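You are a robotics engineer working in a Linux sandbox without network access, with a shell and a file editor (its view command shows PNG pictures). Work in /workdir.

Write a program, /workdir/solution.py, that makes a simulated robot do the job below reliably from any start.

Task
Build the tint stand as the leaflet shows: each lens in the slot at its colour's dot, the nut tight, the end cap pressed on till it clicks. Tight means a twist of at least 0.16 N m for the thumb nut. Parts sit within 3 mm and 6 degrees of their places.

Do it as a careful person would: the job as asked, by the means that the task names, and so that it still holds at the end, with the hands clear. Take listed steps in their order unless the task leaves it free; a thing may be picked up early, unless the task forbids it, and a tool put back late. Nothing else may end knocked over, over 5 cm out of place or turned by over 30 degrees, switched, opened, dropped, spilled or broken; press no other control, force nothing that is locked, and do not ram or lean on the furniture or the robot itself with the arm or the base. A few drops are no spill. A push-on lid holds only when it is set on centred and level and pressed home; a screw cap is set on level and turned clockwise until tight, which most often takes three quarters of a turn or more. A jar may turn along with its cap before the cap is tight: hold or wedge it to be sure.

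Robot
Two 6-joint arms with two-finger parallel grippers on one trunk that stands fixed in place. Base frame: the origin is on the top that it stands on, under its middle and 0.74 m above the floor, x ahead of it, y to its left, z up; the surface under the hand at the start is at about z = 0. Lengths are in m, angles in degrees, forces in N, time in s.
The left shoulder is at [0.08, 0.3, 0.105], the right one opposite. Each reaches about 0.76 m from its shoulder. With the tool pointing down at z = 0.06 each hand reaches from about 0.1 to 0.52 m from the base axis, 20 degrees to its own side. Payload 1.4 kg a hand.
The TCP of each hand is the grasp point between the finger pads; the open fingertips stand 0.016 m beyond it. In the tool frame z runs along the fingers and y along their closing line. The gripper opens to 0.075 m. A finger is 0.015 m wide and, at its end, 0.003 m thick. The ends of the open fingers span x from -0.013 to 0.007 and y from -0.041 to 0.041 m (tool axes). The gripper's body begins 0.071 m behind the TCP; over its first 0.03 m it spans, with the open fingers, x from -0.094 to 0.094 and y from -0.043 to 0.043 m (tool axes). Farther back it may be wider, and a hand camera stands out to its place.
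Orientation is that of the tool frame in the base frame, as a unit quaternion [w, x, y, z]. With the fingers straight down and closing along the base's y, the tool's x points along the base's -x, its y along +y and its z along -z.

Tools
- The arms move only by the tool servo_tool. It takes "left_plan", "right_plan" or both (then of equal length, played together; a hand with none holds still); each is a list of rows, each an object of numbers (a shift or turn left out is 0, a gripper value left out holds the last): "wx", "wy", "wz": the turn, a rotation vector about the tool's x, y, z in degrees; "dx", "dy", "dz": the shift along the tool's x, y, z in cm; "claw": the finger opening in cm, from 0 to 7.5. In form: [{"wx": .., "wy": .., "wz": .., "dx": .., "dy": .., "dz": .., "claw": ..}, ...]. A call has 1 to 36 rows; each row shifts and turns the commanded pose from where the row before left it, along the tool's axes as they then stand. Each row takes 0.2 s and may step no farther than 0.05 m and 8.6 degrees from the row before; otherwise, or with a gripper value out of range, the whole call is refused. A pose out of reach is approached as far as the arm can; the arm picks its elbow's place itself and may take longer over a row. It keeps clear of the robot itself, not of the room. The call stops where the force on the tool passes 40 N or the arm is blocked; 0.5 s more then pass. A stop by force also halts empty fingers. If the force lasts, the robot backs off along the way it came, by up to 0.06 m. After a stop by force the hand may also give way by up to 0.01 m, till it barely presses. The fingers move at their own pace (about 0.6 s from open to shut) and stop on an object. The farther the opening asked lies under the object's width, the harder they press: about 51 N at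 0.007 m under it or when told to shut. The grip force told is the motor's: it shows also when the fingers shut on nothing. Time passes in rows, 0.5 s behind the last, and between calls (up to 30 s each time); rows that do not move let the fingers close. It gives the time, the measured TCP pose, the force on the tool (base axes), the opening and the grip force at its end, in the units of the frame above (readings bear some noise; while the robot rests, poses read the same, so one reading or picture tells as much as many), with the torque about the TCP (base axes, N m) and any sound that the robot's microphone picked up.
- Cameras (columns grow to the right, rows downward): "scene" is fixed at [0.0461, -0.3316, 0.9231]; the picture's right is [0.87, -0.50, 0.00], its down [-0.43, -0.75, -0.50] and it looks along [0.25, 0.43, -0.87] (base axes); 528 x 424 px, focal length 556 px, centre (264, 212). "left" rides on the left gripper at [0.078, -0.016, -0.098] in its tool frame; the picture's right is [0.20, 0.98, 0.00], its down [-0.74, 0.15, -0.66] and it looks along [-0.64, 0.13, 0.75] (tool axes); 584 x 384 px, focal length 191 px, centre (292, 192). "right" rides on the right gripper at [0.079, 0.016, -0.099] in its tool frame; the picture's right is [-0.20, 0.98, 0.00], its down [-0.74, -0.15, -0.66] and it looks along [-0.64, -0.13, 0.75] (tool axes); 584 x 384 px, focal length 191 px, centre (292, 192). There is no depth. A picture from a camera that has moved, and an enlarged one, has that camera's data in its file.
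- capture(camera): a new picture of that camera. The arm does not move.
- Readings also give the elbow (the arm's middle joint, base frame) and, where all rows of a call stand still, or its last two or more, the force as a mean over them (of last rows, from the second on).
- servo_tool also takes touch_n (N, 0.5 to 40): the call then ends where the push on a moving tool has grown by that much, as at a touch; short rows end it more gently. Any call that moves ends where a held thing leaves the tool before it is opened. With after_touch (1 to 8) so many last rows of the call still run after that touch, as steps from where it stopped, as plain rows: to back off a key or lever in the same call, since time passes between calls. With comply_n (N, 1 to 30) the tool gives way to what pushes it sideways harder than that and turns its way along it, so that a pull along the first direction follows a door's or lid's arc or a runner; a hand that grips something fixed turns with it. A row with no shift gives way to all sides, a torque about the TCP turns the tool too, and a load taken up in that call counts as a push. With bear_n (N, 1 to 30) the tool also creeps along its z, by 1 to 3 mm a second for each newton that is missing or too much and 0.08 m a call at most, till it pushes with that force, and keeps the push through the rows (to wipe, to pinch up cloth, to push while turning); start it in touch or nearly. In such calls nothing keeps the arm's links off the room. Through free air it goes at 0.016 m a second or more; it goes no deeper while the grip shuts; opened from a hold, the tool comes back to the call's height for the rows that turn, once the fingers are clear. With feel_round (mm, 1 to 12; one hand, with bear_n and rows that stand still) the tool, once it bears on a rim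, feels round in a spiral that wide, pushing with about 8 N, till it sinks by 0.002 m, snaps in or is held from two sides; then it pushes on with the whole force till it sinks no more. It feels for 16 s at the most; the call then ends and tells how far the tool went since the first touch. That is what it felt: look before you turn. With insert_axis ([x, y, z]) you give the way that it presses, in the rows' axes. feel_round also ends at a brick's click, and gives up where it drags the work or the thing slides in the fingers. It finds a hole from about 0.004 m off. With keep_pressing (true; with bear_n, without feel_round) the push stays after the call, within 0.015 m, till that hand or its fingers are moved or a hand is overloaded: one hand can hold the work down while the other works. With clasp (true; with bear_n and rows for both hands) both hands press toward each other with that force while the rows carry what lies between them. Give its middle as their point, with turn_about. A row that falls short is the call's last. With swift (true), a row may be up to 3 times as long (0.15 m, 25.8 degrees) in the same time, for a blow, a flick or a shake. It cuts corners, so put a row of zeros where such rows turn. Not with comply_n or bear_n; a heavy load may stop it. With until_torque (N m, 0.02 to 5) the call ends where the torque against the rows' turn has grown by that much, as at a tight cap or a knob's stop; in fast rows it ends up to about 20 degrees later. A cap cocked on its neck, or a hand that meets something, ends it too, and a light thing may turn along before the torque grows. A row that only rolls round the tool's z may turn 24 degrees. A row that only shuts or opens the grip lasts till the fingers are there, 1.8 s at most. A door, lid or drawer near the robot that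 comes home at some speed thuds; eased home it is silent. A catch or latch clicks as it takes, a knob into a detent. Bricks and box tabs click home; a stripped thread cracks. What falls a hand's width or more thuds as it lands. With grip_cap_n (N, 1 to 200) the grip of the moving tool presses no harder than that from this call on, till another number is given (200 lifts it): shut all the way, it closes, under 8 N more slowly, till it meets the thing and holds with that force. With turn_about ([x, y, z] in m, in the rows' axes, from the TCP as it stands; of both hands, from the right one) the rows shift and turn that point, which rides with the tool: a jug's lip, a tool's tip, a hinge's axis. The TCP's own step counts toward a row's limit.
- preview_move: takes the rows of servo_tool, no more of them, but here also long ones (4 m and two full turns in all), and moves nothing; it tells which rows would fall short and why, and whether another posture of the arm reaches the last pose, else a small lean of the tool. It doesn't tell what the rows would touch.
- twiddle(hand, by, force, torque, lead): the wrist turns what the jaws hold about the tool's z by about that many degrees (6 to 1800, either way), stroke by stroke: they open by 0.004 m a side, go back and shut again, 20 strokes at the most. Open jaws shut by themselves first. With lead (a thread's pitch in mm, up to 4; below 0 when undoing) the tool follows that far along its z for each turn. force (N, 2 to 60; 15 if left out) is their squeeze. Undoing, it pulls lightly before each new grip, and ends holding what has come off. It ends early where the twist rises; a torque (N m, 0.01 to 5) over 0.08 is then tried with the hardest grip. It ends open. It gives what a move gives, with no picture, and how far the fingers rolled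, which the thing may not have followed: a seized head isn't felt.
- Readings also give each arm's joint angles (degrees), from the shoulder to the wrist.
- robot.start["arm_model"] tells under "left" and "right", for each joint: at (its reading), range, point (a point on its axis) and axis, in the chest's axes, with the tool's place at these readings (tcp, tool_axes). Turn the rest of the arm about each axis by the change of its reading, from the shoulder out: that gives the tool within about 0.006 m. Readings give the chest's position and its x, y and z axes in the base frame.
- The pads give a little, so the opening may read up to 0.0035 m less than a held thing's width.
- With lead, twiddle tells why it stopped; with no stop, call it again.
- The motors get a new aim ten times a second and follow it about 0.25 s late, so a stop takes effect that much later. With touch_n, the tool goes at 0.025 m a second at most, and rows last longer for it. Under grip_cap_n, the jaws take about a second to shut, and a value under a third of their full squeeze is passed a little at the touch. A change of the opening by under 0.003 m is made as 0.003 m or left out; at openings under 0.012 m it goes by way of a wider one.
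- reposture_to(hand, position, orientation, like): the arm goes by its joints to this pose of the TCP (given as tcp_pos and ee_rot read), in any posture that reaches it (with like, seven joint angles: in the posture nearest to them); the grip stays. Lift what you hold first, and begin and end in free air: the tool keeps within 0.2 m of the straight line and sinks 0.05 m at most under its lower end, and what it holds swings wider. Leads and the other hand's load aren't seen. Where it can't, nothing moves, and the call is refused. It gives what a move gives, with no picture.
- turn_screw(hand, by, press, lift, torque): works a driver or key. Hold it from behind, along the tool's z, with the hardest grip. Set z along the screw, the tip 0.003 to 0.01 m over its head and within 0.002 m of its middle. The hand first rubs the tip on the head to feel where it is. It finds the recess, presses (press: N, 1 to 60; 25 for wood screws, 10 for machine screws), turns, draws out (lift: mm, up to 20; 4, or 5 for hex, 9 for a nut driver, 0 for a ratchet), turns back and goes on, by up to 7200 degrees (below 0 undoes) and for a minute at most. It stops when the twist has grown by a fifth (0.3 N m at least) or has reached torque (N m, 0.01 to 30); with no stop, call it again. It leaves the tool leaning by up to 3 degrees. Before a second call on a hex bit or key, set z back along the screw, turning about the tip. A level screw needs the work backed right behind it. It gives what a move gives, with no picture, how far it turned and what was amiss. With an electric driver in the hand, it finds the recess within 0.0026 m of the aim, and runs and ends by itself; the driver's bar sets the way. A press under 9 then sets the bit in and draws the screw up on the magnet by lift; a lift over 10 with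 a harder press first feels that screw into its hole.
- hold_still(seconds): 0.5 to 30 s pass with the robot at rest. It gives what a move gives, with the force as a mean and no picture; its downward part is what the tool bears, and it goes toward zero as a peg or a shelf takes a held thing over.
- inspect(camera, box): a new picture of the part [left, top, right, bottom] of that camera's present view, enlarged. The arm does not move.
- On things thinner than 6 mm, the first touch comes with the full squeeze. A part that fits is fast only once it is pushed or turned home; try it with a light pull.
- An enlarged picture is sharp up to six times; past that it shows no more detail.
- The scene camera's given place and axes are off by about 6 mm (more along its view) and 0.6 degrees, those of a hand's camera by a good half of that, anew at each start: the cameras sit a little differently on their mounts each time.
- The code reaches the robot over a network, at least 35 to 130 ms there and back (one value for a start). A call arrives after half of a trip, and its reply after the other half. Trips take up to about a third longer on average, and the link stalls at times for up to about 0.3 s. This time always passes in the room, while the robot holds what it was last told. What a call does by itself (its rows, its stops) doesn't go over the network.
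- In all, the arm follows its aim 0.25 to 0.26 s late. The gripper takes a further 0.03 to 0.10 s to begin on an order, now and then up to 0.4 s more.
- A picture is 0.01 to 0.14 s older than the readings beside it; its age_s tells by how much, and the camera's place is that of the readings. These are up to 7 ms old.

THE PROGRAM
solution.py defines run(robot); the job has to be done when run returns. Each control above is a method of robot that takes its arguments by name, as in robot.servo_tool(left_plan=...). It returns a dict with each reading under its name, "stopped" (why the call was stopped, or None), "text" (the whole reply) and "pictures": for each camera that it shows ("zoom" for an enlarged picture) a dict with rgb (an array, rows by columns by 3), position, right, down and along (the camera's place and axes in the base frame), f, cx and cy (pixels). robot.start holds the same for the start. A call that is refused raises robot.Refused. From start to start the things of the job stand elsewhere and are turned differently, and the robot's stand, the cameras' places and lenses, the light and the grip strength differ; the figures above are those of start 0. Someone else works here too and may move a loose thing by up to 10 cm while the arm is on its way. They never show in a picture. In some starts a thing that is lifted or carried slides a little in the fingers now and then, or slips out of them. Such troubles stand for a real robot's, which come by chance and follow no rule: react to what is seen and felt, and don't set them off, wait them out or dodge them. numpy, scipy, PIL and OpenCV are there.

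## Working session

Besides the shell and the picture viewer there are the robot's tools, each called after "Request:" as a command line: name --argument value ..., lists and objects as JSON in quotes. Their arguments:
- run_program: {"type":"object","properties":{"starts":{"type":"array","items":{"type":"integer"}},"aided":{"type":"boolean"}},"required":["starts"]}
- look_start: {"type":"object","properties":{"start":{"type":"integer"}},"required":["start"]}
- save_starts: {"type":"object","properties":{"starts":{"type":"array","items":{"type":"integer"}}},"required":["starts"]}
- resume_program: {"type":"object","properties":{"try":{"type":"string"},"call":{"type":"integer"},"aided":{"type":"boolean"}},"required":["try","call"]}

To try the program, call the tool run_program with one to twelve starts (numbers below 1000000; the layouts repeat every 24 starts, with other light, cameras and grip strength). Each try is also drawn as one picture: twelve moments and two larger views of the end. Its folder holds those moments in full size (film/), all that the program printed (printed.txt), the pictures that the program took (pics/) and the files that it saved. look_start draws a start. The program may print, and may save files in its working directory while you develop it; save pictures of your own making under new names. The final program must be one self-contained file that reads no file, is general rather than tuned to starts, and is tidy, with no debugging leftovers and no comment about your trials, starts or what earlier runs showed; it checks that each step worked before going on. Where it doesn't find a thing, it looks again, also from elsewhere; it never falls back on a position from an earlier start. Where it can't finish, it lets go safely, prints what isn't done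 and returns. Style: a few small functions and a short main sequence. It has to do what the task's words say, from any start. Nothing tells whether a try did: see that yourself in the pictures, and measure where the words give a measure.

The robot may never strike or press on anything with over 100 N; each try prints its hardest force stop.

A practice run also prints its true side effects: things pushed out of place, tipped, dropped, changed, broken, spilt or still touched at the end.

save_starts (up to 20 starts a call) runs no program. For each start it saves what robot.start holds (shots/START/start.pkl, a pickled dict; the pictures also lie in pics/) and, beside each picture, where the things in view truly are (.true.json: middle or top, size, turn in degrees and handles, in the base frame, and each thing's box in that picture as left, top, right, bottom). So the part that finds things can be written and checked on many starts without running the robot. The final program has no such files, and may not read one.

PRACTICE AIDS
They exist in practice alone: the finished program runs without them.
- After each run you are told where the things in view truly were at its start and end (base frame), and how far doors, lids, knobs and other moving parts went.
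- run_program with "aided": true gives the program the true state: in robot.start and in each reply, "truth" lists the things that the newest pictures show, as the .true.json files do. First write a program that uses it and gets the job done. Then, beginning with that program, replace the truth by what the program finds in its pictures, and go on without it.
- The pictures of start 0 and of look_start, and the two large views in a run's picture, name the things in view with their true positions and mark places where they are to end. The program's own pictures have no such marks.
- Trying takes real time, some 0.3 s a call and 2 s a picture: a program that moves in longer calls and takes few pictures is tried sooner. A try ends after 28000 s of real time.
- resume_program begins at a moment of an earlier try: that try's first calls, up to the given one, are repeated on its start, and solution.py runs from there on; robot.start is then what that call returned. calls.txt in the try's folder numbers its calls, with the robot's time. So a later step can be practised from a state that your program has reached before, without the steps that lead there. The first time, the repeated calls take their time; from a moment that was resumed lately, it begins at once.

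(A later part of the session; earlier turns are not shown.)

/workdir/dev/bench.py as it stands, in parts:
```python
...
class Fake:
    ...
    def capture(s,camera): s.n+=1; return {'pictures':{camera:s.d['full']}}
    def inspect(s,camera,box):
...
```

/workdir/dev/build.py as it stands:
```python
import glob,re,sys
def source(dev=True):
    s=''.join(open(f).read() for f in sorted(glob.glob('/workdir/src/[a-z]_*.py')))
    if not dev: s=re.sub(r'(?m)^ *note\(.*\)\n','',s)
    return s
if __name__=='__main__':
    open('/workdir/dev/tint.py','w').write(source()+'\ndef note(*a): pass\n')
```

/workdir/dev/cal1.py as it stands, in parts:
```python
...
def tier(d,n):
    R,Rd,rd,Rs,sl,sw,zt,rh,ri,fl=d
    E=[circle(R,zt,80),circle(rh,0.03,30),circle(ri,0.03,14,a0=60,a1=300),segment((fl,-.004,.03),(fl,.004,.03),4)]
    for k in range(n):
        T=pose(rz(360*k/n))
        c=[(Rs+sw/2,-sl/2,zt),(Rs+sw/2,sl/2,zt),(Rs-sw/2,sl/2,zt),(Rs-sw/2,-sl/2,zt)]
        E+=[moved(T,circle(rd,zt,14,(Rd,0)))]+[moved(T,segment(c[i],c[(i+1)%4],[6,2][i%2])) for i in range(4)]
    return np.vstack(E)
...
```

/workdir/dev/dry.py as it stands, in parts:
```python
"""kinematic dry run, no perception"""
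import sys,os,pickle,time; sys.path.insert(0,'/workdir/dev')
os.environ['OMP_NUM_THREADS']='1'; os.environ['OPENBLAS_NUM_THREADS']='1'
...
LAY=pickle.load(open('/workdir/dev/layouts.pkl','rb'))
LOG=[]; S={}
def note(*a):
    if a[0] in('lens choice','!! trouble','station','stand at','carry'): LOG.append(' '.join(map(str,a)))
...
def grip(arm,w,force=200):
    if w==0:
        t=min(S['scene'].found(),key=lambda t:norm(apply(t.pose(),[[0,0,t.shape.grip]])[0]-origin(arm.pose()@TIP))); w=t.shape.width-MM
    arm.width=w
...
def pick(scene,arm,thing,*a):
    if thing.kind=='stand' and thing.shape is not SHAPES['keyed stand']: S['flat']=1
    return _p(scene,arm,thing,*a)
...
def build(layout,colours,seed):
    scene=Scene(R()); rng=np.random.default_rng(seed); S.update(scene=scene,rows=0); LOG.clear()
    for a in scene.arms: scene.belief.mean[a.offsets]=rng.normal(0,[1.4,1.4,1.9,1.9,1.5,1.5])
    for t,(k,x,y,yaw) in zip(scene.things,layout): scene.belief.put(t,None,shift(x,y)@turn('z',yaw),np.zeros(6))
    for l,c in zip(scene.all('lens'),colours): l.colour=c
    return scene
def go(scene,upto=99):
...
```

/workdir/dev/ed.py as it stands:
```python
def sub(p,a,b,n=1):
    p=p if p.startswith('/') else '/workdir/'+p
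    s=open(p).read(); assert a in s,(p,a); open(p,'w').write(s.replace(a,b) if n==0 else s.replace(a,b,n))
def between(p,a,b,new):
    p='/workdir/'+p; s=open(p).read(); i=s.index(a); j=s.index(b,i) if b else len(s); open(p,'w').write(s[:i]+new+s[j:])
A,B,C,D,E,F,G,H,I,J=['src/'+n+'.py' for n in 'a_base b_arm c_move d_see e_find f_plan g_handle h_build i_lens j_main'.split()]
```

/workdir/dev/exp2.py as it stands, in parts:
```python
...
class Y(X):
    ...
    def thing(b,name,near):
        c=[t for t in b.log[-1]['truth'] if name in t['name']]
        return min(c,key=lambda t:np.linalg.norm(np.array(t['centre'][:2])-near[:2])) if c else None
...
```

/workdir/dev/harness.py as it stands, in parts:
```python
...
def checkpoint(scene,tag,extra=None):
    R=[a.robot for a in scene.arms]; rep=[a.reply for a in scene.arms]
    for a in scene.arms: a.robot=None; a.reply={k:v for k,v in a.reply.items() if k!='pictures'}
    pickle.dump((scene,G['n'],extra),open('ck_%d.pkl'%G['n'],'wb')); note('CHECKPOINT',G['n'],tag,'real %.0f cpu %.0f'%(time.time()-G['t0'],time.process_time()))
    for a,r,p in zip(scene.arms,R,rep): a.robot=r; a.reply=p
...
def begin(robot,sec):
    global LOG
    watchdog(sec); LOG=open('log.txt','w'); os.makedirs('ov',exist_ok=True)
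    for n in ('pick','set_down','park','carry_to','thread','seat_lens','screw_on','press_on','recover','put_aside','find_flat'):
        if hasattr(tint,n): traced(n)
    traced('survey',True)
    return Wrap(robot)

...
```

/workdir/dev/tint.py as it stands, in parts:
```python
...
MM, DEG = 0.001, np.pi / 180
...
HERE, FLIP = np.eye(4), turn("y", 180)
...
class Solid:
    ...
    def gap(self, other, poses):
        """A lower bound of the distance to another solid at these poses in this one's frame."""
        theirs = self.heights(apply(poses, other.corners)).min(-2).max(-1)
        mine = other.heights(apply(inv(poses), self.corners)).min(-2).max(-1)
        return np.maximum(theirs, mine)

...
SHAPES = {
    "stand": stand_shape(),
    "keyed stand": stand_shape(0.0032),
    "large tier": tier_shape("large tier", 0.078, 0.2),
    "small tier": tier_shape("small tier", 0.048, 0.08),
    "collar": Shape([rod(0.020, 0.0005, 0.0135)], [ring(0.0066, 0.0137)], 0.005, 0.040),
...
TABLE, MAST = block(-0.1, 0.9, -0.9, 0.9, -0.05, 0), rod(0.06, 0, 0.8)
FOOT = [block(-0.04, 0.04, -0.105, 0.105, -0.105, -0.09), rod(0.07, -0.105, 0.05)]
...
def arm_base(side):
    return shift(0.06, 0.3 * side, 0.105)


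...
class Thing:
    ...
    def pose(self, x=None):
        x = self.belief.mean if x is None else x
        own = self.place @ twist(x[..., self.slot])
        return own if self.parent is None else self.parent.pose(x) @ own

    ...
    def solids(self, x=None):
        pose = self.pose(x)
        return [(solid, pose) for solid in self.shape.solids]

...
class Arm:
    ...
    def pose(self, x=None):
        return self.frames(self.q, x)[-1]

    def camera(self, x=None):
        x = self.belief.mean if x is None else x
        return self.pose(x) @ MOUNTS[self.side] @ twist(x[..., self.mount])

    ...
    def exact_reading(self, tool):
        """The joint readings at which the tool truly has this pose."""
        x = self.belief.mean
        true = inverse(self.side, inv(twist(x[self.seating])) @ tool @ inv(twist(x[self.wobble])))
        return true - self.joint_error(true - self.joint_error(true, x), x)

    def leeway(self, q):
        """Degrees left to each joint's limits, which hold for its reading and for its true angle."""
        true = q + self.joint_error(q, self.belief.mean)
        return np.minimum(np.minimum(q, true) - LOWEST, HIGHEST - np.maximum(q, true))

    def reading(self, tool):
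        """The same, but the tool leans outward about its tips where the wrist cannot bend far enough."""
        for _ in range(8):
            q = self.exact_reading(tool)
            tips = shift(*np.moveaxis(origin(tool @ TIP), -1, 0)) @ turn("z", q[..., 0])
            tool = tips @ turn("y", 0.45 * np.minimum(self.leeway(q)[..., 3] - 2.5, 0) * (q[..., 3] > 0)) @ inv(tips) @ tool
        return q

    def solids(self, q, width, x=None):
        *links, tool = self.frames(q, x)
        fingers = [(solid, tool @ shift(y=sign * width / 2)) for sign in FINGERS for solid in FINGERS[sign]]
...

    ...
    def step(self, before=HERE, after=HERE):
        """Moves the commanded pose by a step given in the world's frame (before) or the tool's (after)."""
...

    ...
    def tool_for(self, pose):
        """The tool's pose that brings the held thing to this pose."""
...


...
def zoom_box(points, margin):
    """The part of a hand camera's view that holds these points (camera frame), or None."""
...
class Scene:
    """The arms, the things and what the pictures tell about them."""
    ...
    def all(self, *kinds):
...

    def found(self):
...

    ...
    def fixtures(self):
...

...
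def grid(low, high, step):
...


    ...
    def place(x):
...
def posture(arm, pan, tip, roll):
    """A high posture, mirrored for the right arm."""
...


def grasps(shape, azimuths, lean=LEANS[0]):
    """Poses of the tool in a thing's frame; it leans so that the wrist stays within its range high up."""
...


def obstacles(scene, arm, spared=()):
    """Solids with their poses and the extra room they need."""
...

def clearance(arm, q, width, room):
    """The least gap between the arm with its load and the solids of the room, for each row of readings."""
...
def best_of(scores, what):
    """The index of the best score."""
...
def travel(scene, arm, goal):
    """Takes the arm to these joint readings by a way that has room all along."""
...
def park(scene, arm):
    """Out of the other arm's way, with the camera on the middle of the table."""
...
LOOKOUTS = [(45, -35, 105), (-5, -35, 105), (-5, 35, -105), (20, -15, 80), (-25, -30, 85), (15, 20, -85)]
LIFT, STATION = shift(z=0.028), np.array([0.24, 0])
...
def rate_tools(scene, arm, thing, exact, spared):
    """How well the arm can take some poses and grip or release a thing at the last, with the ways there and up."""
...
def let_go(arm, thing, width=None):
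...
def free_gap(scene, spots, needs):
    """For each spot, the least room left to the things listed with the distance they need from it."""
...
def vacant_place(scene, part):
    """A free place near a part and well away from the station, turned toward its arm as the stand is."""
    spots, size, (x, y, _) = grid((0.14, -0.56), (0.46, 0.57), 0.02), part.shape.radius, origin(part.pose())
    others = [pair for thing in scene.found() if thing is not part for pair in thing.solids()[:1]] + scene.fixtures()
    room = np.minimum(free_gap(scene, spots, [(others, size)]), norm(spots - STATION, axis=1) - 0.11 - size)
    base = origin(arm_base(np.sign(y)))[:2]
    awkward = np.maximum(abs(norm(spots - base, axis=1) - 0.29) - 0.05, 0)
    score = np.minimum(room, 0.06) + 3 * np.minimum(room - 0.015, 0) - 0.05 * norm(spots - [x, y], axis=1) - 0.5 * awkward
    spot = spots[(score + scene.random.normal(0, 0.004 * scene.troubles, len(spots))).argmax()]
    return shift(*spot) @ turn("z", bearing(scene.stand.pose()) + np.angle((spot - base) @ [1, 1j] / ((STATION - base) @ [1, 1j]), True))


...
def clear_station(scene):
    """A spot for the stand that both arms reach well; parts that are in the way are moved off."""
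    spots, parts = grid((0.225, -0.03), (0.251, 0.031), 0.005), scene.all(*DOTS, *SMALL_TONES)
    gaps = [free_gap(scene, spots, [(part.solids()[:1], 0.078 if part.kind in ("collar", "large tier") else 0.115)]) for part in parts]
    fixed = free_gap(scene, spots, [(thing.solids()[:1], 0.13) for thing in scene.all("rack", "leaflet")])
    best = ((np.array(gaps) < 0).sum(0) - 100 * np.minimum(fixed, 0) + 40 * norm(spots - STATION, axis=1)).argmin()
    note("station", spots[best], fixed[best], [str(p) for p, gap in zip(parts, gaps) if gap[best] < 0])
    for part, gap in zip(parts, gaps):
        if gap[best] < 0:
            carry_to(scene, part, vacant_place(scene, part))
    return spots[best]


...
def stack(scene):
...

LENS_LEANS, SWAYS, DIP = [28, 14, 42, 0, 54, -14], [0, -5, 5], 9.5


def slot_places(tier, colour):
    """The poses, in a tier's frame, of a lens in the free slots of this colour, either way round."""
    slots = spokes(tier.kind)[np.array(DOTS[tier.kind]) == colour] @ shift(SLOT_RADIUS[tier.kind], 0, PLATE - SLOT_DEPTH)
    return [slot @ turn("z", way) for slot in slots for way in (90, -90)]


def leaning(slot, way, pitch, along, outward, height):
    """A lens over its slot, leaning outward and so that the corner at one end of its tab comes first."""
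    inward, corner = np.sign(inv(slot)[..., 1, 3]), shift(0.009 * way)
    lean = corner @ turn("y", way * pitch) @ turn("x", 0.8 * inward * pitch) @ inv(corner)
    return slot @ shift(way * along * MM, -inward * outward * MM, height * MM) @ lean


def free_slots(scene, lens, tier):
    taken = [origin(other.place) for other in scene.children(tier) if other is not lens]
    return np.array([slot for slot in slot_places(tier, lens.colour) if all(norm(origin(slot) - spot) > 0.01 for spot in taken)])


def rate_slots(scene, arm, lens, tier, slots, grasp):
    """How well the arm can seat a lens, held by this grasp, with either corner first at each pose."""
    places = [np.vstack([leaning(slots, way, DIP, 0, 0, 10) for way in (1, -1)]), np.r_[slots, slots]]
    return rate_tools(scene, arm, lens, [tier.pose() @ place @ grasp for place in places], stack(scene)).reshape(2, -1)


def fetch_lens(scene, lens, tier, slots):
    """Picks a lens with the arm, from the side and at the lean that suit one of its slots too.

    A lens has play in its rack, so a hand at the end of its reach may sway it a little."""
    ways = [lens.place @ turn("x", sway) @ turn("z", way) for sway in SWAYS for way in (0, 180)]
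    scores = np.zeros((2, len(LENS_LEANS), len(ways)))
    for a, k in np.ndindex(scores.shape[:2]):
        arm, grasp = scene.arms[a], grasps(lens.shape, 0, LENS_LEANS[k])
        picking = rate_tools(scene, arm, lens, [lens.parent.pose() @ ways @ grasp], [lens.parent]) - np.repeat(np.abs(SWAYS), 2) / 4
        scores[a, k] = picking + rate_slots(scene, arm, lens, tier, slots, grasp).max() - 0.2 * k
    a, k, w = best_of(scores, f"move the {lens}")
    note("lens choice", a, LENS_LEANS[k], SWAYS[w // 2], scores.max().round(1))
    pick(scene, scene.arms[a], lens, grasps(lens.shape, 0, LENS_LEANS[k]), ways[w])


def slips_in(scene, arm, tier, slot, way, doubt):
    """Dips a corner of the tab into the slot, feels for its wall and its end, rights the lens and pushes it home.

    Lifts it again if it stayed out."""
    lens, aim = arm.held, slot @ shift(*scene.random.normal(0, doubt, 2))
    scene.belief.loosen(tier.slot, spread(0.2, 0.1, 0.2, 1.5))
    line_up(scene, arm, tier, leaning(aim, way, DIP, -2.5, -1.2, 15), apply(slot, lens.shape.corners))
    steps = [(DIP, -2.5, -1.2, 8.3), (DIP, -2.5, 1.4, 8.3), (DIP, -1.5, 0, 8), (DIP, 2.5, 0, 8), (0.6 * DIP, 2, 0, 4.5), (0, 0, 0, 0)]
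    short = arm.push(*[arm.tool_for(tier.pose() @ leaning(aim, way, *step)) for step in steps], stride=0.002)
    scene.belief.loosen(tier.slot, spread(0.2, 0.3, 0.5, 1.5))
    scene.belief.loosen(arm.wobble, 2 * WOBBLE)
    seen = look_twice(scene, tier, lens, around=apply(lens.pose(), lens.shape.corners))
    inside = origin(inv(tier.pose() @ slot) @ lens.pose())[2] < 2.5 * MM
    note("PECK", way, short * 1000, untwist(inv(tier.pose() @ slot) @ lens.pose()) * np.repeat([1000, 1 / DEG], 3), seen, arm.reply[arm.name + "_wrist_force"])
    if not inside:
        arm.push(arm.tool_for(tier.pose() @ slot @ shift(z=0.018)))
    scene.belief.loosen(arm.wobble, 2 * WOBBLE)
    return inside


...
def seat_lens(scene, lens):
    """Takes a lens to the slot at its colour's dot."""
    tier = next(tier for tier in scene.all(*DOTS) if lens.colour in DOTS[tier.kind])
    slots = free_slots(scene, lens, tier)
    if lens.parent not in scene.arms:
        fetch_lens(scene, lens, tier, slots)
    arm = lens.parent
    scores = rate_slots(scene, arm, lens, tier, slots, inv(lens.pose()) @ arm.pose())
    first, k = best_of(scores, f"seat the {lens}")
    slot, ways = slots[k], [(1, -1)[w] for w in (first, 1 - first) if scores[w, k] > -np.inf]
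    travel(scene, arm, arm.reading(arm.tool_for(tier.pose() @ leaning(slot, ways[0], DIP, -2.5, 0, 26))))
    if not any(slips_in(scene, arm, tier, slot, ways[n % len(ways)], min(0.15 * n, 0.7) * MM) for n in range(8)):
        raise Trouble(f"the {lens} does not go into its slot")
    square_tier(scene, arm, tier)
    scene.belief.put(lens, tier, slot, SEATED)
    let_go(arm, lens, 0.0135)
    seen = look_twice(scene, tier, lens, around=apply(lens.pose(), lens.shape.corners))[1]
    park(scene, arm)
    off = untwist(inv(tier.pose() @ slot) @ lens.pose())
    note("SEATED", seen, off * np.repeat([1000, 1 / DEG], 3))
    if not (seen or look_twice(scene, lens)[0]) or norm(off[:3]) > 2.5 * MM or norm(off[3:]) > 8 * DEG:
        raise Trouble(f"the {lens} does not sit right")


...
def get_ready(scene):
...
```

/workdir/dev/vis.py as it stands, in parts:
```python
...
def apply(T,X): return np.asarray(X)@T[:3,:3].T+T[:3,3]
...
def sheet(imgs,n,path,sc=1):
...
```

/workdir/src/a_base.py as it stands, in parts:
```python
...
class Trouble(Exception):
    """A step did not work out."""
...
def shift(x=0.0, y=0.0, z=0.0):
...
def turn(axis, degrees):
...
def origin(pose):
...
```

View /workdir/tmp.png

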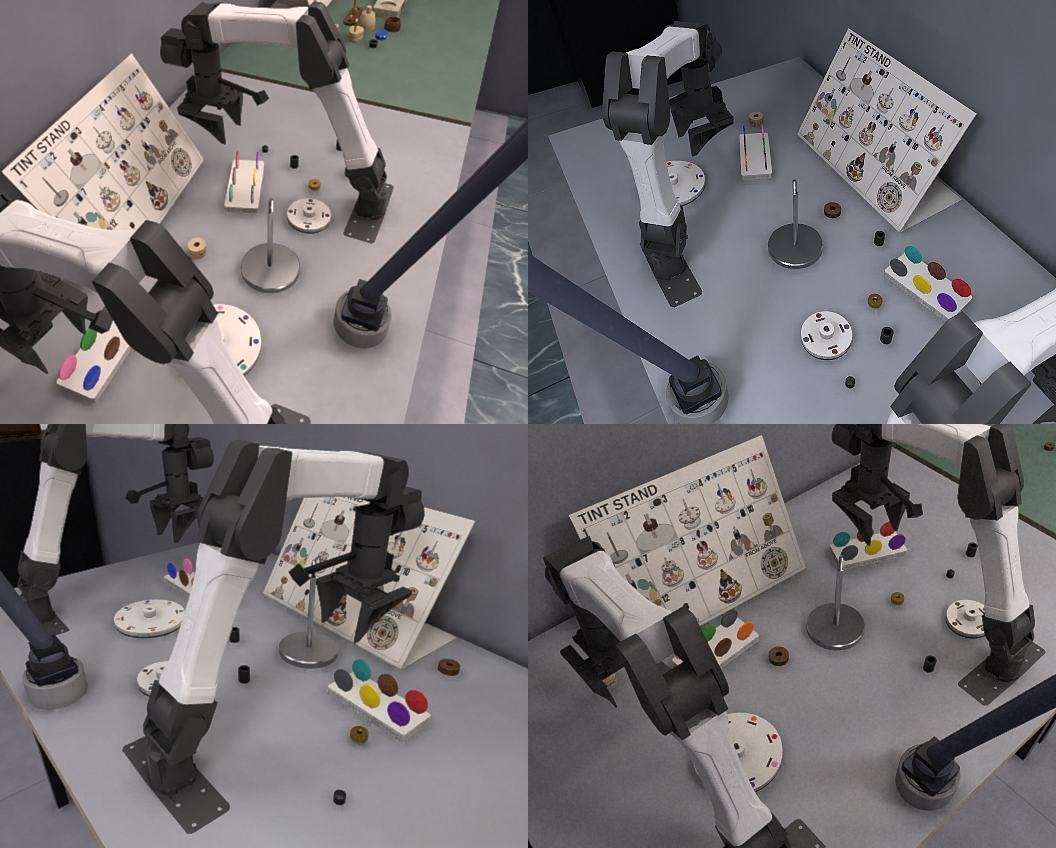

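```bash
cd /workdir; cat > tmp.py <<'EOF'
import sys; sys.path.insert(0,'/workdir/dev')
from ed import *
between(I,'def rate_slots(','def fetch_lens','''def rate_slots(scene, arm, lens, tier, slots, grasp):
    """How well the arm can seat a lens, held by this grasp, with either corner first at each pose.

    On the small tier the fingers have to graze the other lenses."""
    places = [np.vstack([leaning(slots, way, DIP, 0, 0, 10) for way in (1, -1)]), np.r_[slots, slots]]
    tools = [tier.pose() @ place @ grasp for place in places]
    close = [(*pair, 0) for thing in stack(scene) if thing not in (tier, lens) for pair in thing.solids()]
    grazing = np.minimum(clearance(arm, arm.exact_reading(tools[-1]), RELEASE, close), 0) / MM
    return (rate_tools(scene, arm, lens, tools, stack(scene)) + np.where(grazing > -5, grazing / 5, -np.inf)).reshape(2, -1)


''')
sub(I,"SWAYS, DIP = [28, 14, 42, 0, 54, -14], [0, -5, 5], 9.5","SWAYS, DIP, RELEASE = [28, 14, 42, 0, 54, -14], [0, -5, 5], 9.5, 0.0135")
sub(I,"let_go(arm, lens, 0.0135)","let_go(arm, lens, RELEASE)")
sub(G,"grid((0.14, -0.56), (0.46, 0.57), 0.02)","grid((0.16, -0.52), (0.46, 0.53), 0.02)")
EOF
python3 tmp.py; python3 dev/build.py
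cat > dev/synth.py <<'EOF'
from dry import *
def synth(seed):
    rng=np.random.default_rng(seed); base,col=LAY[seed%12]
    lim={'rack':(.35,.51),'leaflet':(.47,.54)}
    while True:
        dy=rng.normal(0,.04); out=[]
        for k,x,y,yaw in base:
            for n in range(200):
                s=.012 if k=='leaflet' else .035
                X,Y=np.clip(x+rng.normal(0,s),*lim.get(k,(.1,.61))),np.clip(y+dy+rng.normal(0,s),-.54,.66)
                A=yaw+rng.normal(0,1) if k=='leaflet' else 90+rng.uniform(-31,31) if k=='rack' else rng.uniform(-180,180)
                P=shift(X,Y)@turn('z',A); so=SHAPES[k].solids[0]
                others=[(SHAPES[a].solids[0],shift(b,c)@turn('z',d)) for a,b,c,d in out]+[(MAST,HERE)]+[(f,arm_base(s_)) for s_ in(1,-1) for f in FOOT]
                if all(o.gap(so,inv(p)@P)>(.008 if j>=len(out) or 'leaflet' in (k,out[j][0]) else .025) for j,(o,p) in enumerate(others)) and min(np.hypot(X-.06,Y-s_*.3) for s_ in(1,-1))<(.5 if k=='rack' else .58): break
            else: break
            out.append([k,X,Y,A])
        else: return out,list(rng.permutation(col))
if __name__=='__main__':
    for s in range(int(sys.argv[1]),int(sys.argv[2])):
        t=time.time(); scene=build(*synth(s),s); r=go(scene)
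        print(s,r,'%.0fs rows %.0fs'%(time.time()-t,S['rows']*.2),'carries',sum(l.startswith('carry') for l in LOG),flush=True)
        for l in [l for l in LOG if l[:2] in('!!','LI')][:4]: print('    ',l)
EOF
cd dev; (timeout 1500 python3 synth.py 100 124 > /tmp/d1.txt 2>&1 &) ; (timeout 1500 python3 synth.py 124 148 > /tmp/d2.txt 2>&1 &); sleep 420; cat /tmp/d1.txt /tmp/d2.txt
```

```text
100 ok 35s rows 956s carries 2
101 ok 38s rows 990s carries 4
102 FAIL teal: no pose to move the teal lens at [0.514 0.159 0.006] 4s rows 236s carries 2
     LIMIT right [143.   76.   64.2  -0.4  65.2  63. ] cap
     LIMIT right [80.6 76.1 64.2 -0.2 66.  64.8] stand
     LIMIT right [98.1 76.  64.2 -0.4 65.2 63. ] stand
     LIMIT right [84.  76.1 64.3 -0.1 65.9 64.5] stand
103 ok 35s rows 927s carries 4
104 ok 50s rows 972s carries 4
105 ok 24s rows 977s carries 3
106 FAIL spacer: no pose to move the spacer at [ 0.1   -0.028  0.   ] 27s rows 704s carries 7
     !! trouble no pose to move the spacer
     !! trouble no pose to move the spacer
     !! trouble no pose to move the spacer
     !! trouble no pose to move the spacer
107 ok 24s rows 873s carries 3
     LIMIT left [143.   73.5  66.    0.3  65.7  63. ] spacer
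     LIMIT left [80.1 73.5 64.5  0.3 65.7 63. ] stand
     LIMIT left [82.1 73.6 66.   0.5 66.4 64.5] stand
     LIMIT left [97.2 73.5 65.6  0.3 65.7 63. ] stand
108 ok 17s rows 944s carries 4
     LIMIT right [143.   75.8  66.   -1.1  68.   61.6] cap
     LIMIT right [96.2 75.9 57.2 -0.3 68.3 62.4] stand
     LIMIT right [119.2  75.8  52.6  -1.1  68.   61.6] stand
     LIMIT right [70.4 64.3 39.7 -0.7 68.4 62.7] stand
109 FAIL blue: no pose to move the blue lens at [0.506 0.085 0.006] 3s rows 229s carries 3
     !! trouble no pose to move the blue lens
     !! trouble no pose to move the blue lens
     !! trouble no pose to move the blue lens
     !! trouble no pose to move the blue lens
110 ok 29s rows 963s carries 4
111 ok 23s rows 923s carries 3
112 ok 51s rows 872s carries 1
     LIMIT right [143.   76.   66.   -0.5  67.5  63. ] cap
     LIMIT right [79.9 76.1 66.  -0.3 68.3 64.8] stand
     LIMIT right [97.9 76.  66.  -0.5 67.5 63. ] stand
     LIMIT right [128.4  63.6  38.1  -0.4  67.7  63.4] collar
113 ok 15s rows 926s carries 4
114 ok 42s rows 916s carries 3
124 ok 29s rows 934s carries 2
125 ok 19s rows 880s carries 2
126 ok 27s rows 1015s carries 4
127 ok 22s rows 1010s carries 4
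128 ok 41s rows 945s carries 3
129 ok 40s rows 956s carries 4
130 ok 23s rows 971s carries 4
131 ok 28s rows 988s carries 4
132 ok 26s rows 972s carries 6
133 ok 18s rows 960s carries 4
134 ok 19s rows 971s carries 4
135 ok 22s rows 924s carries 3
     LIMIT right [143.   76.   66.    0.3  67.2  62.5] cap
     LIMIT right [88.4 76.  66.   0.3 67.2 62.5] stand
     LIMIT right [79.9 76.1 61.3  0.5 67.8 64.1] stand
     LIMIT right [97.4 76.  61.4  0.3 67.2 62.5] stand
136 ok 14s rows 935s carries 2
137 ok 12s rows 906s carries 3
     LIMIT right [142.7  75.1  64.1  -0.1  65.6  63. ] cap
     LIMIT right [75.1 68.9 40.2 -0.1 66.  64.2] stand
     LIMIT right [ 74.7  75.1  40.2  -0.1  86.3 113.2] stand
     LIMIT right [136.5  68.4  40.8  -0.1  65.6  63. ] stand
138 FAIL green: no pose to move the green lens at [0.368 0.186 0.006] 16s rows 318s carries 3
     !! trouble no pose to move the green lens
     !! trouble no pose to move the green lens
     !! trouble no pose to move the green lens
     !! trouble no pose to move the green lens
139 ok 26s rows 920s carries 4
140 ok 16s rows 882s carries 2
```

```bash
cd /workdir; sleep 200; grep -E 'FAIL' /tmp/d1.txt /tmp/d2.txt; cat /tmp/d1.txt /tmp/d2.txt | grep -c ' ok '; cat > dev/t4.py <<'EOF'
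from synth import *
import vis
def topview(scene,path):
    im=np.full((800,1500,3),255,np.uint8)
    P=lambda p:(np.c_[750-p[:,1]*1000,760-p[:,0]*1000]).astype(np.int32)
    for t in scene.found():
        for s,pose in t.solids():
            c=apply(pose,s.corners); cv2.polylines(im,[cv2.convexHull(P(c))],True,(0,0,0),1)
        cv2.putText(im,t.kind if t.kind!='lens' else t.colour[:3],tuple(P(origin(t.pose())[None])[0].tolist()),0,.5,(0,0,255),1)
    for s,pose in scene.fixtures():
        c=apply(pose,s.corners); cv2.polylines(im,[cv2.convexHull(P(c))],True,(255,0,0),1)
    cv2.putText(im,path,(10,30),0,.8,(0,0,0),2)
    return im
if __name__=='__main__':
  ims=[]
  for s in map(int,sys.argv[1:]):
    scene=build(*synth(s),s); r=go(scene); ims.append(topview(scene,'%d %s'%(s,r)))
  vis.sheet(ims,2,'/workdir/tmp.png',.62)
EOF
cd dev; python3 t4.py $(grep -h FAIL /tmp/d1.txt /tmp/d2.txt | cut -d' ' -f1 | head -6)
```

```text
/tmp/d1.txt:102 FAIL teal: no pose to move the teal lens at [0.514 0.159 0.006] 4s rows 236s carries 2
/tmp/d1.txt:106 FAIL spacer: no pose to move the spacer at [ 0.1   -0.028  0.   ] 27s rows 704s carries 7
/tmp/d1.txt:109 FAIL blue: no pose to move the blue lens at [0.506 0.085 0.006] 3s rows 229s carries 3
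/tmp/d1.txt:115 FAIL pink: no pose to move the pink lens at [ 0.454 -0.297  0.006] 4s rows 326s carries 1
/tmp/d1.txt:116 FAIL orange: no pose to move the orange lens at [0.392 0.521 0.006] 19s rows 474s carries 3
/tmp/d1.txt:119 FAIL green: no pose to move the green lens at [ 0.42  -0.283  0.006] 5s rows 331s carries 4
/tmp/d1.txt:121 FAIL blue: no pose to move the blue lens at [0.455 0.233 0.006] 4s rows 202s carries 2
/tmp/d2.txt:138 FAIL green: no pose to move the green lens at [0.368 0.186 0.006] 16s rows 318s carries 3
/tmp/d2.txt:146 FAIL grey: no pose to move the grey lens at [0.41  0.407 0.006] 9s rows 703s carries 3
/tmp/d2.txt:147 FAIL blue: no pose to move the blue lens at [0.497 0.36  0.006] 3s rows 242s carries 3
38
```

View /workdir/tmp.png

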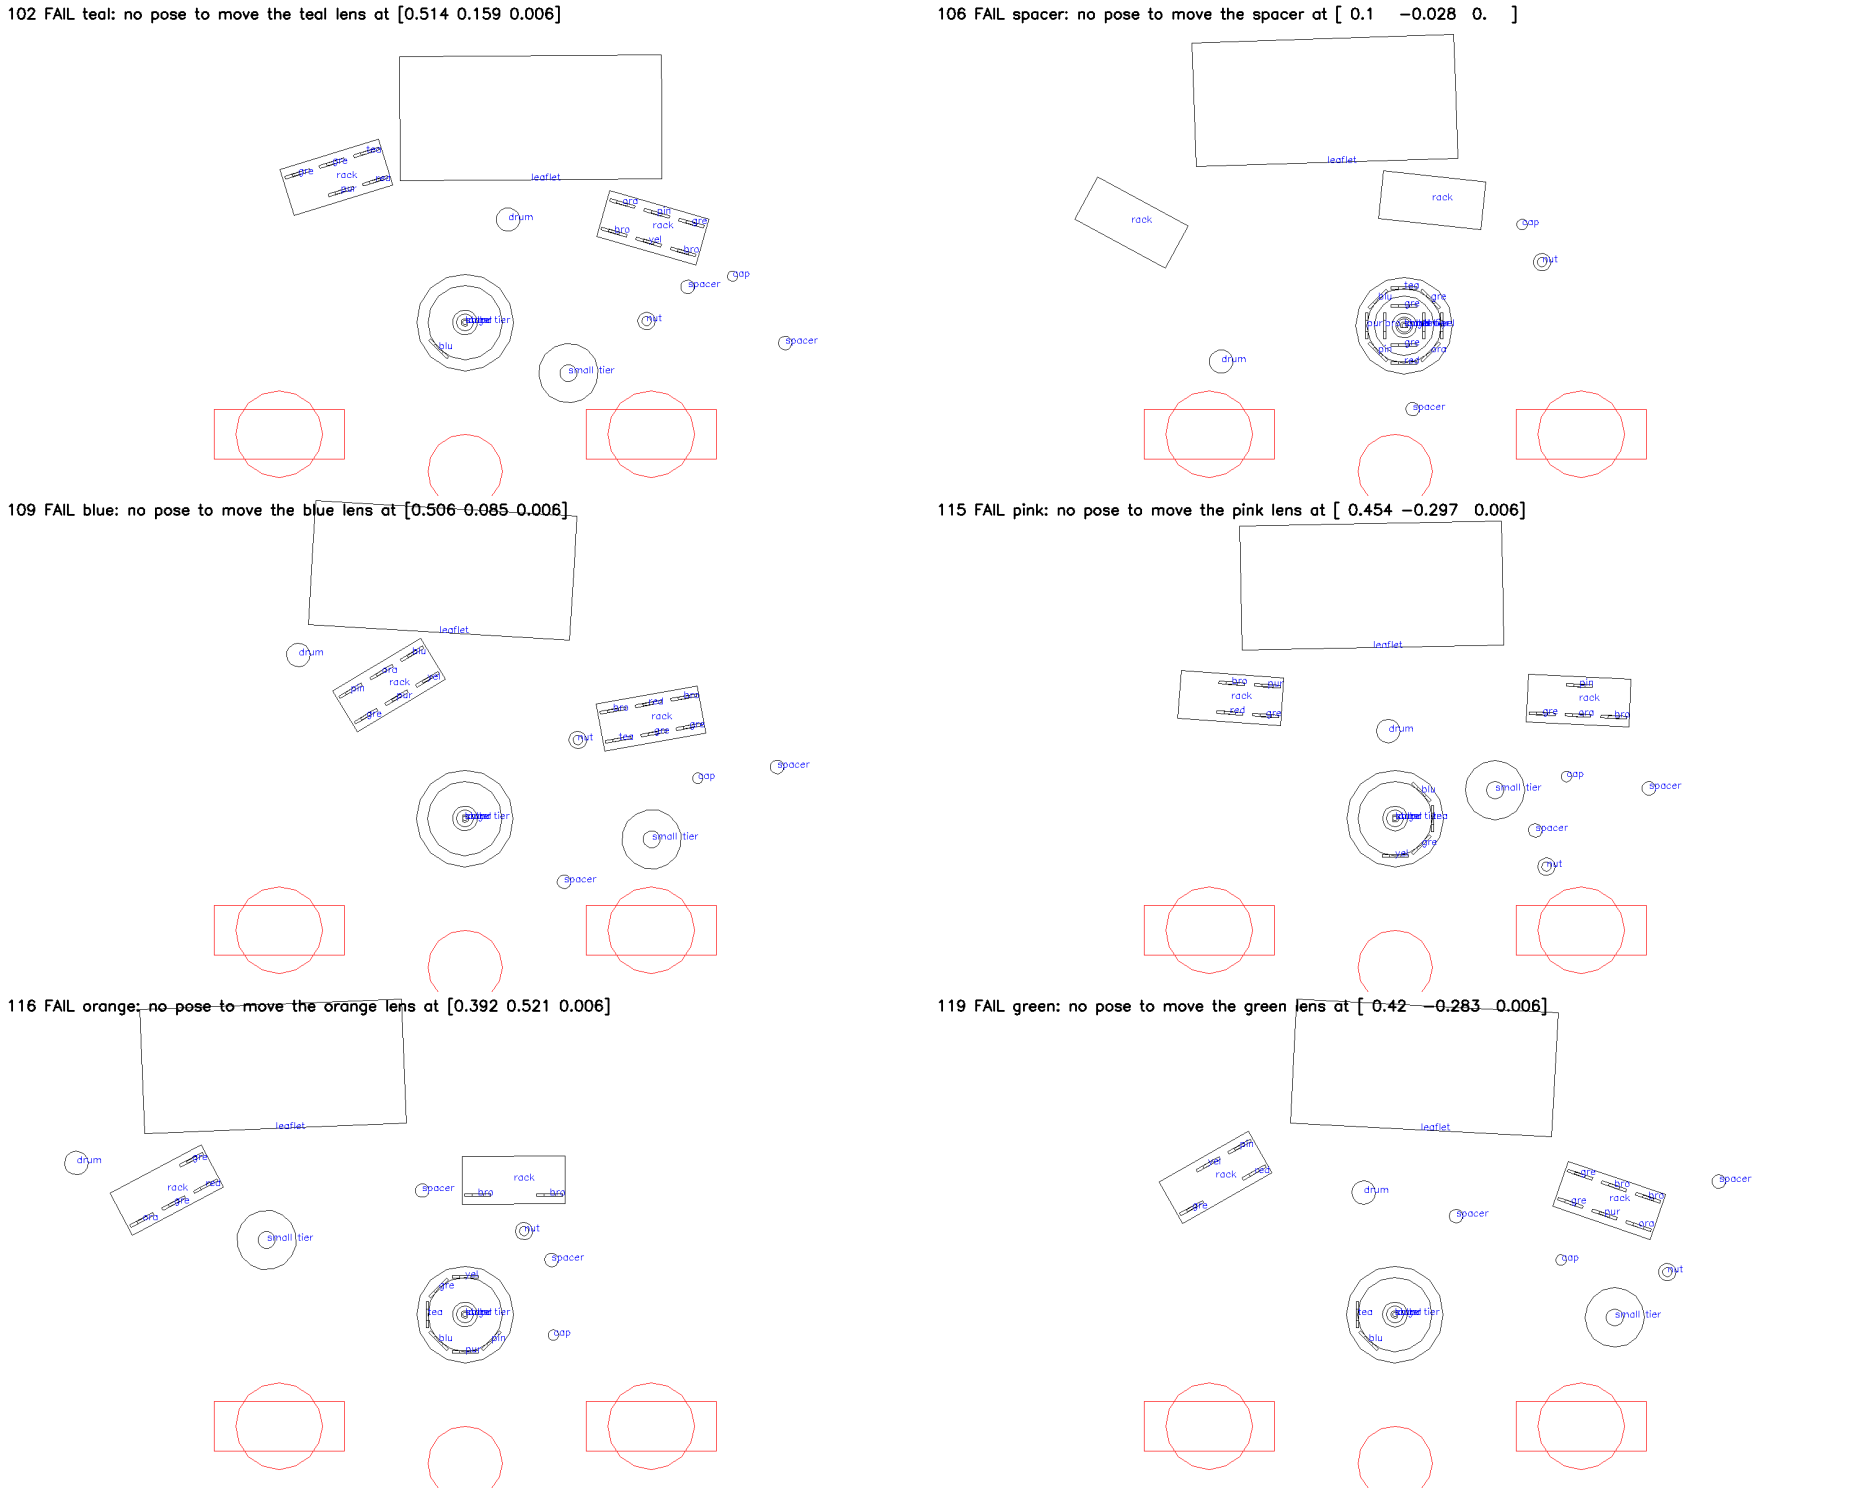

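```bash
cd /workdir; cat > tmp.py <<'EOF'
import sys; sys.path.insert(0,'/workdir/dev')
from ed import *
between(I,'LENS_LEANS, ','def slot_places','''LENS_LEANS, SWAYS, RELEASE = [28, 14, 42, 0, 54, -14], [0, -5, 5], 0.0135
DIPS = [(9.5, 7.5), (-9.5, 7.5), (9.5, 3), (-9.5, 3), (9.5, -2), (-9.5, -2)]


''')
between(I,'def leaning(','def free_slots','''def leaning(slot, dip, share, along, across, height):
    """A lens over its slot (in mm), leaning by a share of a dip: to one end of its tab and outward."""
    (pitch, roll), inward = dip, np.sign(inv(slot)[..., 1, 3])
    corner = shift(0.009 * np.sign(pitch))
    lean = corner @ turn("y", share * pitch) @ turn("x", share * inward * roll) @ inv(corner)
    return slot @ shift(np.sign(pitch) * along * MM, -np.sign(roll) * inward * across * MM, height * MM) @ lean


''')
between(I,'def rate_slots(','def fetch_lens','''def rate_slots(scene, arm, lens, tier, slots, grasp):
    """How well the arm can seat a lens, held by this grasp, with each dip at each pose.

    On the small tier the fingers have to graze the other lenses."""
    dipped = np.vstack([tier.pose() @ leaning(slots, dip, 1, 0, 0, 10) @ grasp for dip in DIPS])
    seated = np.tile(tier.pose() @ slots @ grasp, (len(DIPS), 1, 1))
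    close = [(*pair, 0) for thing in stack(scene) if thing not in (tier, lens) for pair in thing.solids()]
    grazing = np.min([clearance(arm, arm.exact_reading(tools), RELEASE, close) for tools in (dipped, seated)], 0).clip(None, 0) / MM
    scores = rate_tools(scene, arm, lens, [dipped, seated], stack(scene)) + np.where(grazing > -6, grazing / 5, -np.inf)
    return scores.reshape(len(DIPS), -1) + np.array(DIPS)[:, 1:] / 5


''')
sub(I,"def slips_in(scene, arm, tier, slot, way, doubt)","def slips_in(scene, arm, tier, slot, dip, doubt)")
sub(I,"leaning(aim, way, DIP, -2.5, -1.2, 15)","leaning(aim, dip, 1, -2.5, -1.2, 15)")
sub(I,"[(DIP, -2.5, -1.2, 8.3), (DIP, -2.5, 1.4, 8.3), (DIP, -1.5, 0, 8), (DIP, 2.5, 0, 8), (0.6 * DIP, 2, 0, 4.5), (0, 0, 0, 0)]","[(1, -2.5, -1.2, 8.3), (1, -2.5, 1.4, 8.3), (1, -1.5, 0, 8), (1, 2.5, 0, 8), (0.6, 2, 0, 4.5), (0, 0, 0, 0)]")
sub(I,"leaning(aim, way, *step)","leaning(aim, dip, *step)")
sub(I,'note("PECK", way,','note("PECK", dip,')
between(I,'    first, k = best_of(','        raise Trouble(f"the {lens} does not go into','''    k = best_of(scores, f"seat the {lens}")[1]
    slot, dips = slots[k], [DIPS[d] for d in np.argsort(-scores[:, k])[:2] if scores[d, k] > -np.inf]
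    note("lens choice dips", dips)
    travel(scene, arm, arm.reading(arm.tool_for(tier.pose() @ leaning(slot, dips[0], 1, -2.5, 0, 26))))
    if not any(slips_in(scene, arm, tier, slot, dips[n % len(dips)], min(0.15 * n, 0.7) * MM) for n in range(8)):
''')
sub(H,'''    fixed = free_gap(''','''    gaps = [np.minimum(gap, free_gap(scene, STATION[None] / 2, [(part.solids()[:1], 0.03)])) for part, gap in zip(parts, gaps)]
    fixed = free_gap(''')
EOF
python3 tmp.py; python3 dev/build.py; cd dev; sed -i 's/for s in range(int(sys.argv\[1\]),int(sys.argv\[2\])):/for s in map(int,sys.argv[1:]):/; s/l\[:2\] in(.!!.,.LI.)\]\[:4\]/l[:2] in("!!",) or "dips [(9.5, 7.5" not in l and "dips [(-9.5, 7.5" not in l and "dips" in l][:3]/' synth.py; (timeout 1500 python3 synth.py 102 106 109 115 116 > /tmp/d1.txt 2>&1 &) ; timeout 1500 python3 synth.py 119 121 138 146 147 > /tmp/d2.txt 2>&1; sleep 15; cat /tmp/d1.txt /tmp/d2.txt
```

```text
102 FAIL teal: no pose to move the teal lens at [0.514 0.159 0.006] 6s rows 236s carries 2
     !! trouble no pose to move the teal lens
     !! trouble no pose to move the teal lens
     !! trouble no pose to move the teal lens
106 ok 28s rows 926s carries 4
109 ok 22s rows 951s carries 4
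115 ok 23s rows 874s carries 2
116 ok 41s rows 946s carries 3
119 ok 28s rows 947s carries 5
121 ok 23s rows 977s carries 3
138 ok 54s rows 924s carries 3
     !! trouble no free way for the left arm
146 ok 23s rows 914s carries 3
147 ok 23s rows 1010s carries 5
```

```bash
cd /workdir/dev; cat > t5.py <<'EOF'
from synth import *
scene=build(*synth(102),102); print(go(scene))
lens=[l for l in scene.all('lens') if l.colour=='teal'][0]; arm=scene.arms[0]
print(scene.belief.mean[arm.offsets])
for lean in LENS_LEANS:
  for sway in SWAYS:
    for way in (0,180):
        t=lens.parent.pose()@lens.place@turn('x',sway)@turn('z',way)@grasps(lens.shape,0,lean)
        q=arm.exact_reading(np.array([t,t@lens.shape.back,LIFT@t]))
        if arm.leeway(q).min()>-3: print(lean,sway,way,arm.leeway(q).min(0).round(),clearance(arm,q,.018,obstacles(scene,arm,[lens,lens.parent]))*1000)
_t=tint.travel
def travel(scene,arm,goal):
    try: return _t(scene,arm,goal)
    except Trouble:
        room=obstacles(scene,arm)+[(TABLE,HERE,0)]
        print('NOWAY',S['step'],arm.held,arm.aim,goal,clearance(arm,np.array([arm.aim,goal]),arm.width,room)); raise
tint.travel=travel
scene=build(*synth(138),138); print(go(scene))
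EOF
python3 t5.py
```

```text
FAIL teal: no pose to move the teal lens at [0.514 0.159 0.006]
[ 0.876  3.03   1.816 -2.052 -0.891  1.292]
28 0 180 [135.  80.  40.  22.  64.  58.] [-2.749 12.961 -2.749]
28 -5 180 [133.  86.  50.  31.  66.  59.] [-6.719 10.103  2.23 ]
28 5 180 [136.  74.  28.  12.  61.  57.] [-0.196 15.676  1.062]
14 0 180 [130.  69.  19.   6.  76.  61.] [-29.508 -20.195 -24.967]
14 -5 180 [128.  77.  33.  17.  79.  62.] [-24.45   -5.303 -12.584]
42 0 180 [139.  86.  55.  36.  50.  55.] [10.691 22.641 21.746]
42 -5 180 [138.  91.  63.  44.  52.  56.] [ 9.037 22.636 20.344]
42 5 180 [140.  81.  46.  27.  48.  55.] [10.822 22.639 25.705]
0 0 0 [135.  75.  28.   2.  87.  -2.] [-29.793 -14.961 -17.927]
54 0 180 [143.  89.  66.  47.  37.  55.] [-0.716 14.906 10.684]
54 -5 180 [143.  93.  73.  55.  39.  55.] [ 2.563 14.9   10.268]
54 5 180 [144.  85.  59.  39.  36.  54.] [-1.08  14.903 10.905]
-14 0 0 [140.  82.  48.  18.  75.   2.] [-14.91    1.341  -3.431]
-14 -5 0 [139.  87.  56.  26.  77.   2.] [-2.407 16.741  9.459]
-14 5 0 [141.  77.  36.   8.  73.   3.] [-10.143  -1.181 -10.144]
NOWAY teal teal lens [-20.369  13.106 100.424  67.576 -25.9   -86.373] [-75.637  35.187  65.967  81.206  40.195  74.988] [0.02  0.015]
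ok
```

```bash
cd /workdir; sed -i 's/LENS_LEANS, SWAYS, RELEASE = \[28, 14, 42, 0, 54, -14\]/LENS_LEANS, SWAYS, RELEASE = [28, 14, 35, 42, 0, 54, -14]/' src/i_lens.py; python3 dev/build.py; cat > solution.py <<'EOF'
import sys; sys.path.insert(0,'/workdir/dev')
from harness import *
import copy
def snap(scene):
    R=[(a.robot,a.reply) for a in scene.arms]
    for a in scene.arms: a.robot=None; a.reply=None
    s=pickle.dumps(scene)
    for a,(r,p) in zip(scene.arms,R): a.robot=r; a.reply=p
    return s
def run(robot):
    robot=begin(robot,1500); scene=Scene(robot); get_ready(scene); scene.done=[]
    checkpoint(scene,'ready')
    rng=np.random.default_rng(int(robot.start['left_tcp_pos'][2]*1e4))
    dropped=[]
    for n,lens in enumerate(rng.permutation(scene.all('lens'))[:6]):
        try:
            ways=[lens.place@turn('z',w) for w in (0,180)]; g=grasps(lens.shape,0,28)
            a,w=best_of([rate_tools(scene,arm,lens,[lens.parent.pose()@ways@g],[lens.parent]) for arm in scene.arms],'x')
            arm=scene.arms[a]; pick(scene,arm,lens,g,ways[w])
            if n>=4: travel(scene,arm,posture(arm,rng.uniform(-40,0),-20,-55)+[0,35,-10,-40,0,0])
            elif n>=2: arm.step(before=shift(z=.02))
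            note('DROP',lens,origin(lens.pose())); lens.place=None; arm.held=None; arm.grip(.012); arm.step(before=shift(z=.05)); park(scene,arm); dropped.append(lens)
        except Trouble as e: note('skip',e)
    checkpoint(scene,'dropped')
    out=[]
    for arm in scene.arms:
        for lookout in LOOKOUTS[:3]:
            arm.grip(.013); travel(scene,arm,posture(arm,*lookout))
            wide=robot.capture(camera=arm.name)['pictures'][arm.name]; zs=[]
            T=[t for t in G['truth'] if t['name']=='sample lens' and (t['tilt']>8 or t['foot_top_z'][0]<.004)]
            for t in T:
                z=[]
                for eye in scene.arms:
                    box=zoom_box(apply(inv(eye.camera()),np.array([t['centre']])),.06)
                    z.append(None if box is None else robot.inspect(camera=eye.name,box=[float(v) for v in box])['pictures']['zoom'])
                zs.append((t,z))
            out.append((arm.name,snap(scene),wide,zs))
        park(scene,arm)
    pickle.dump(out,open('drops.pkl','wb'))
    print([(t['centre'],t['tilt']) for t in T])
EOF
```

```text
(no output)
```

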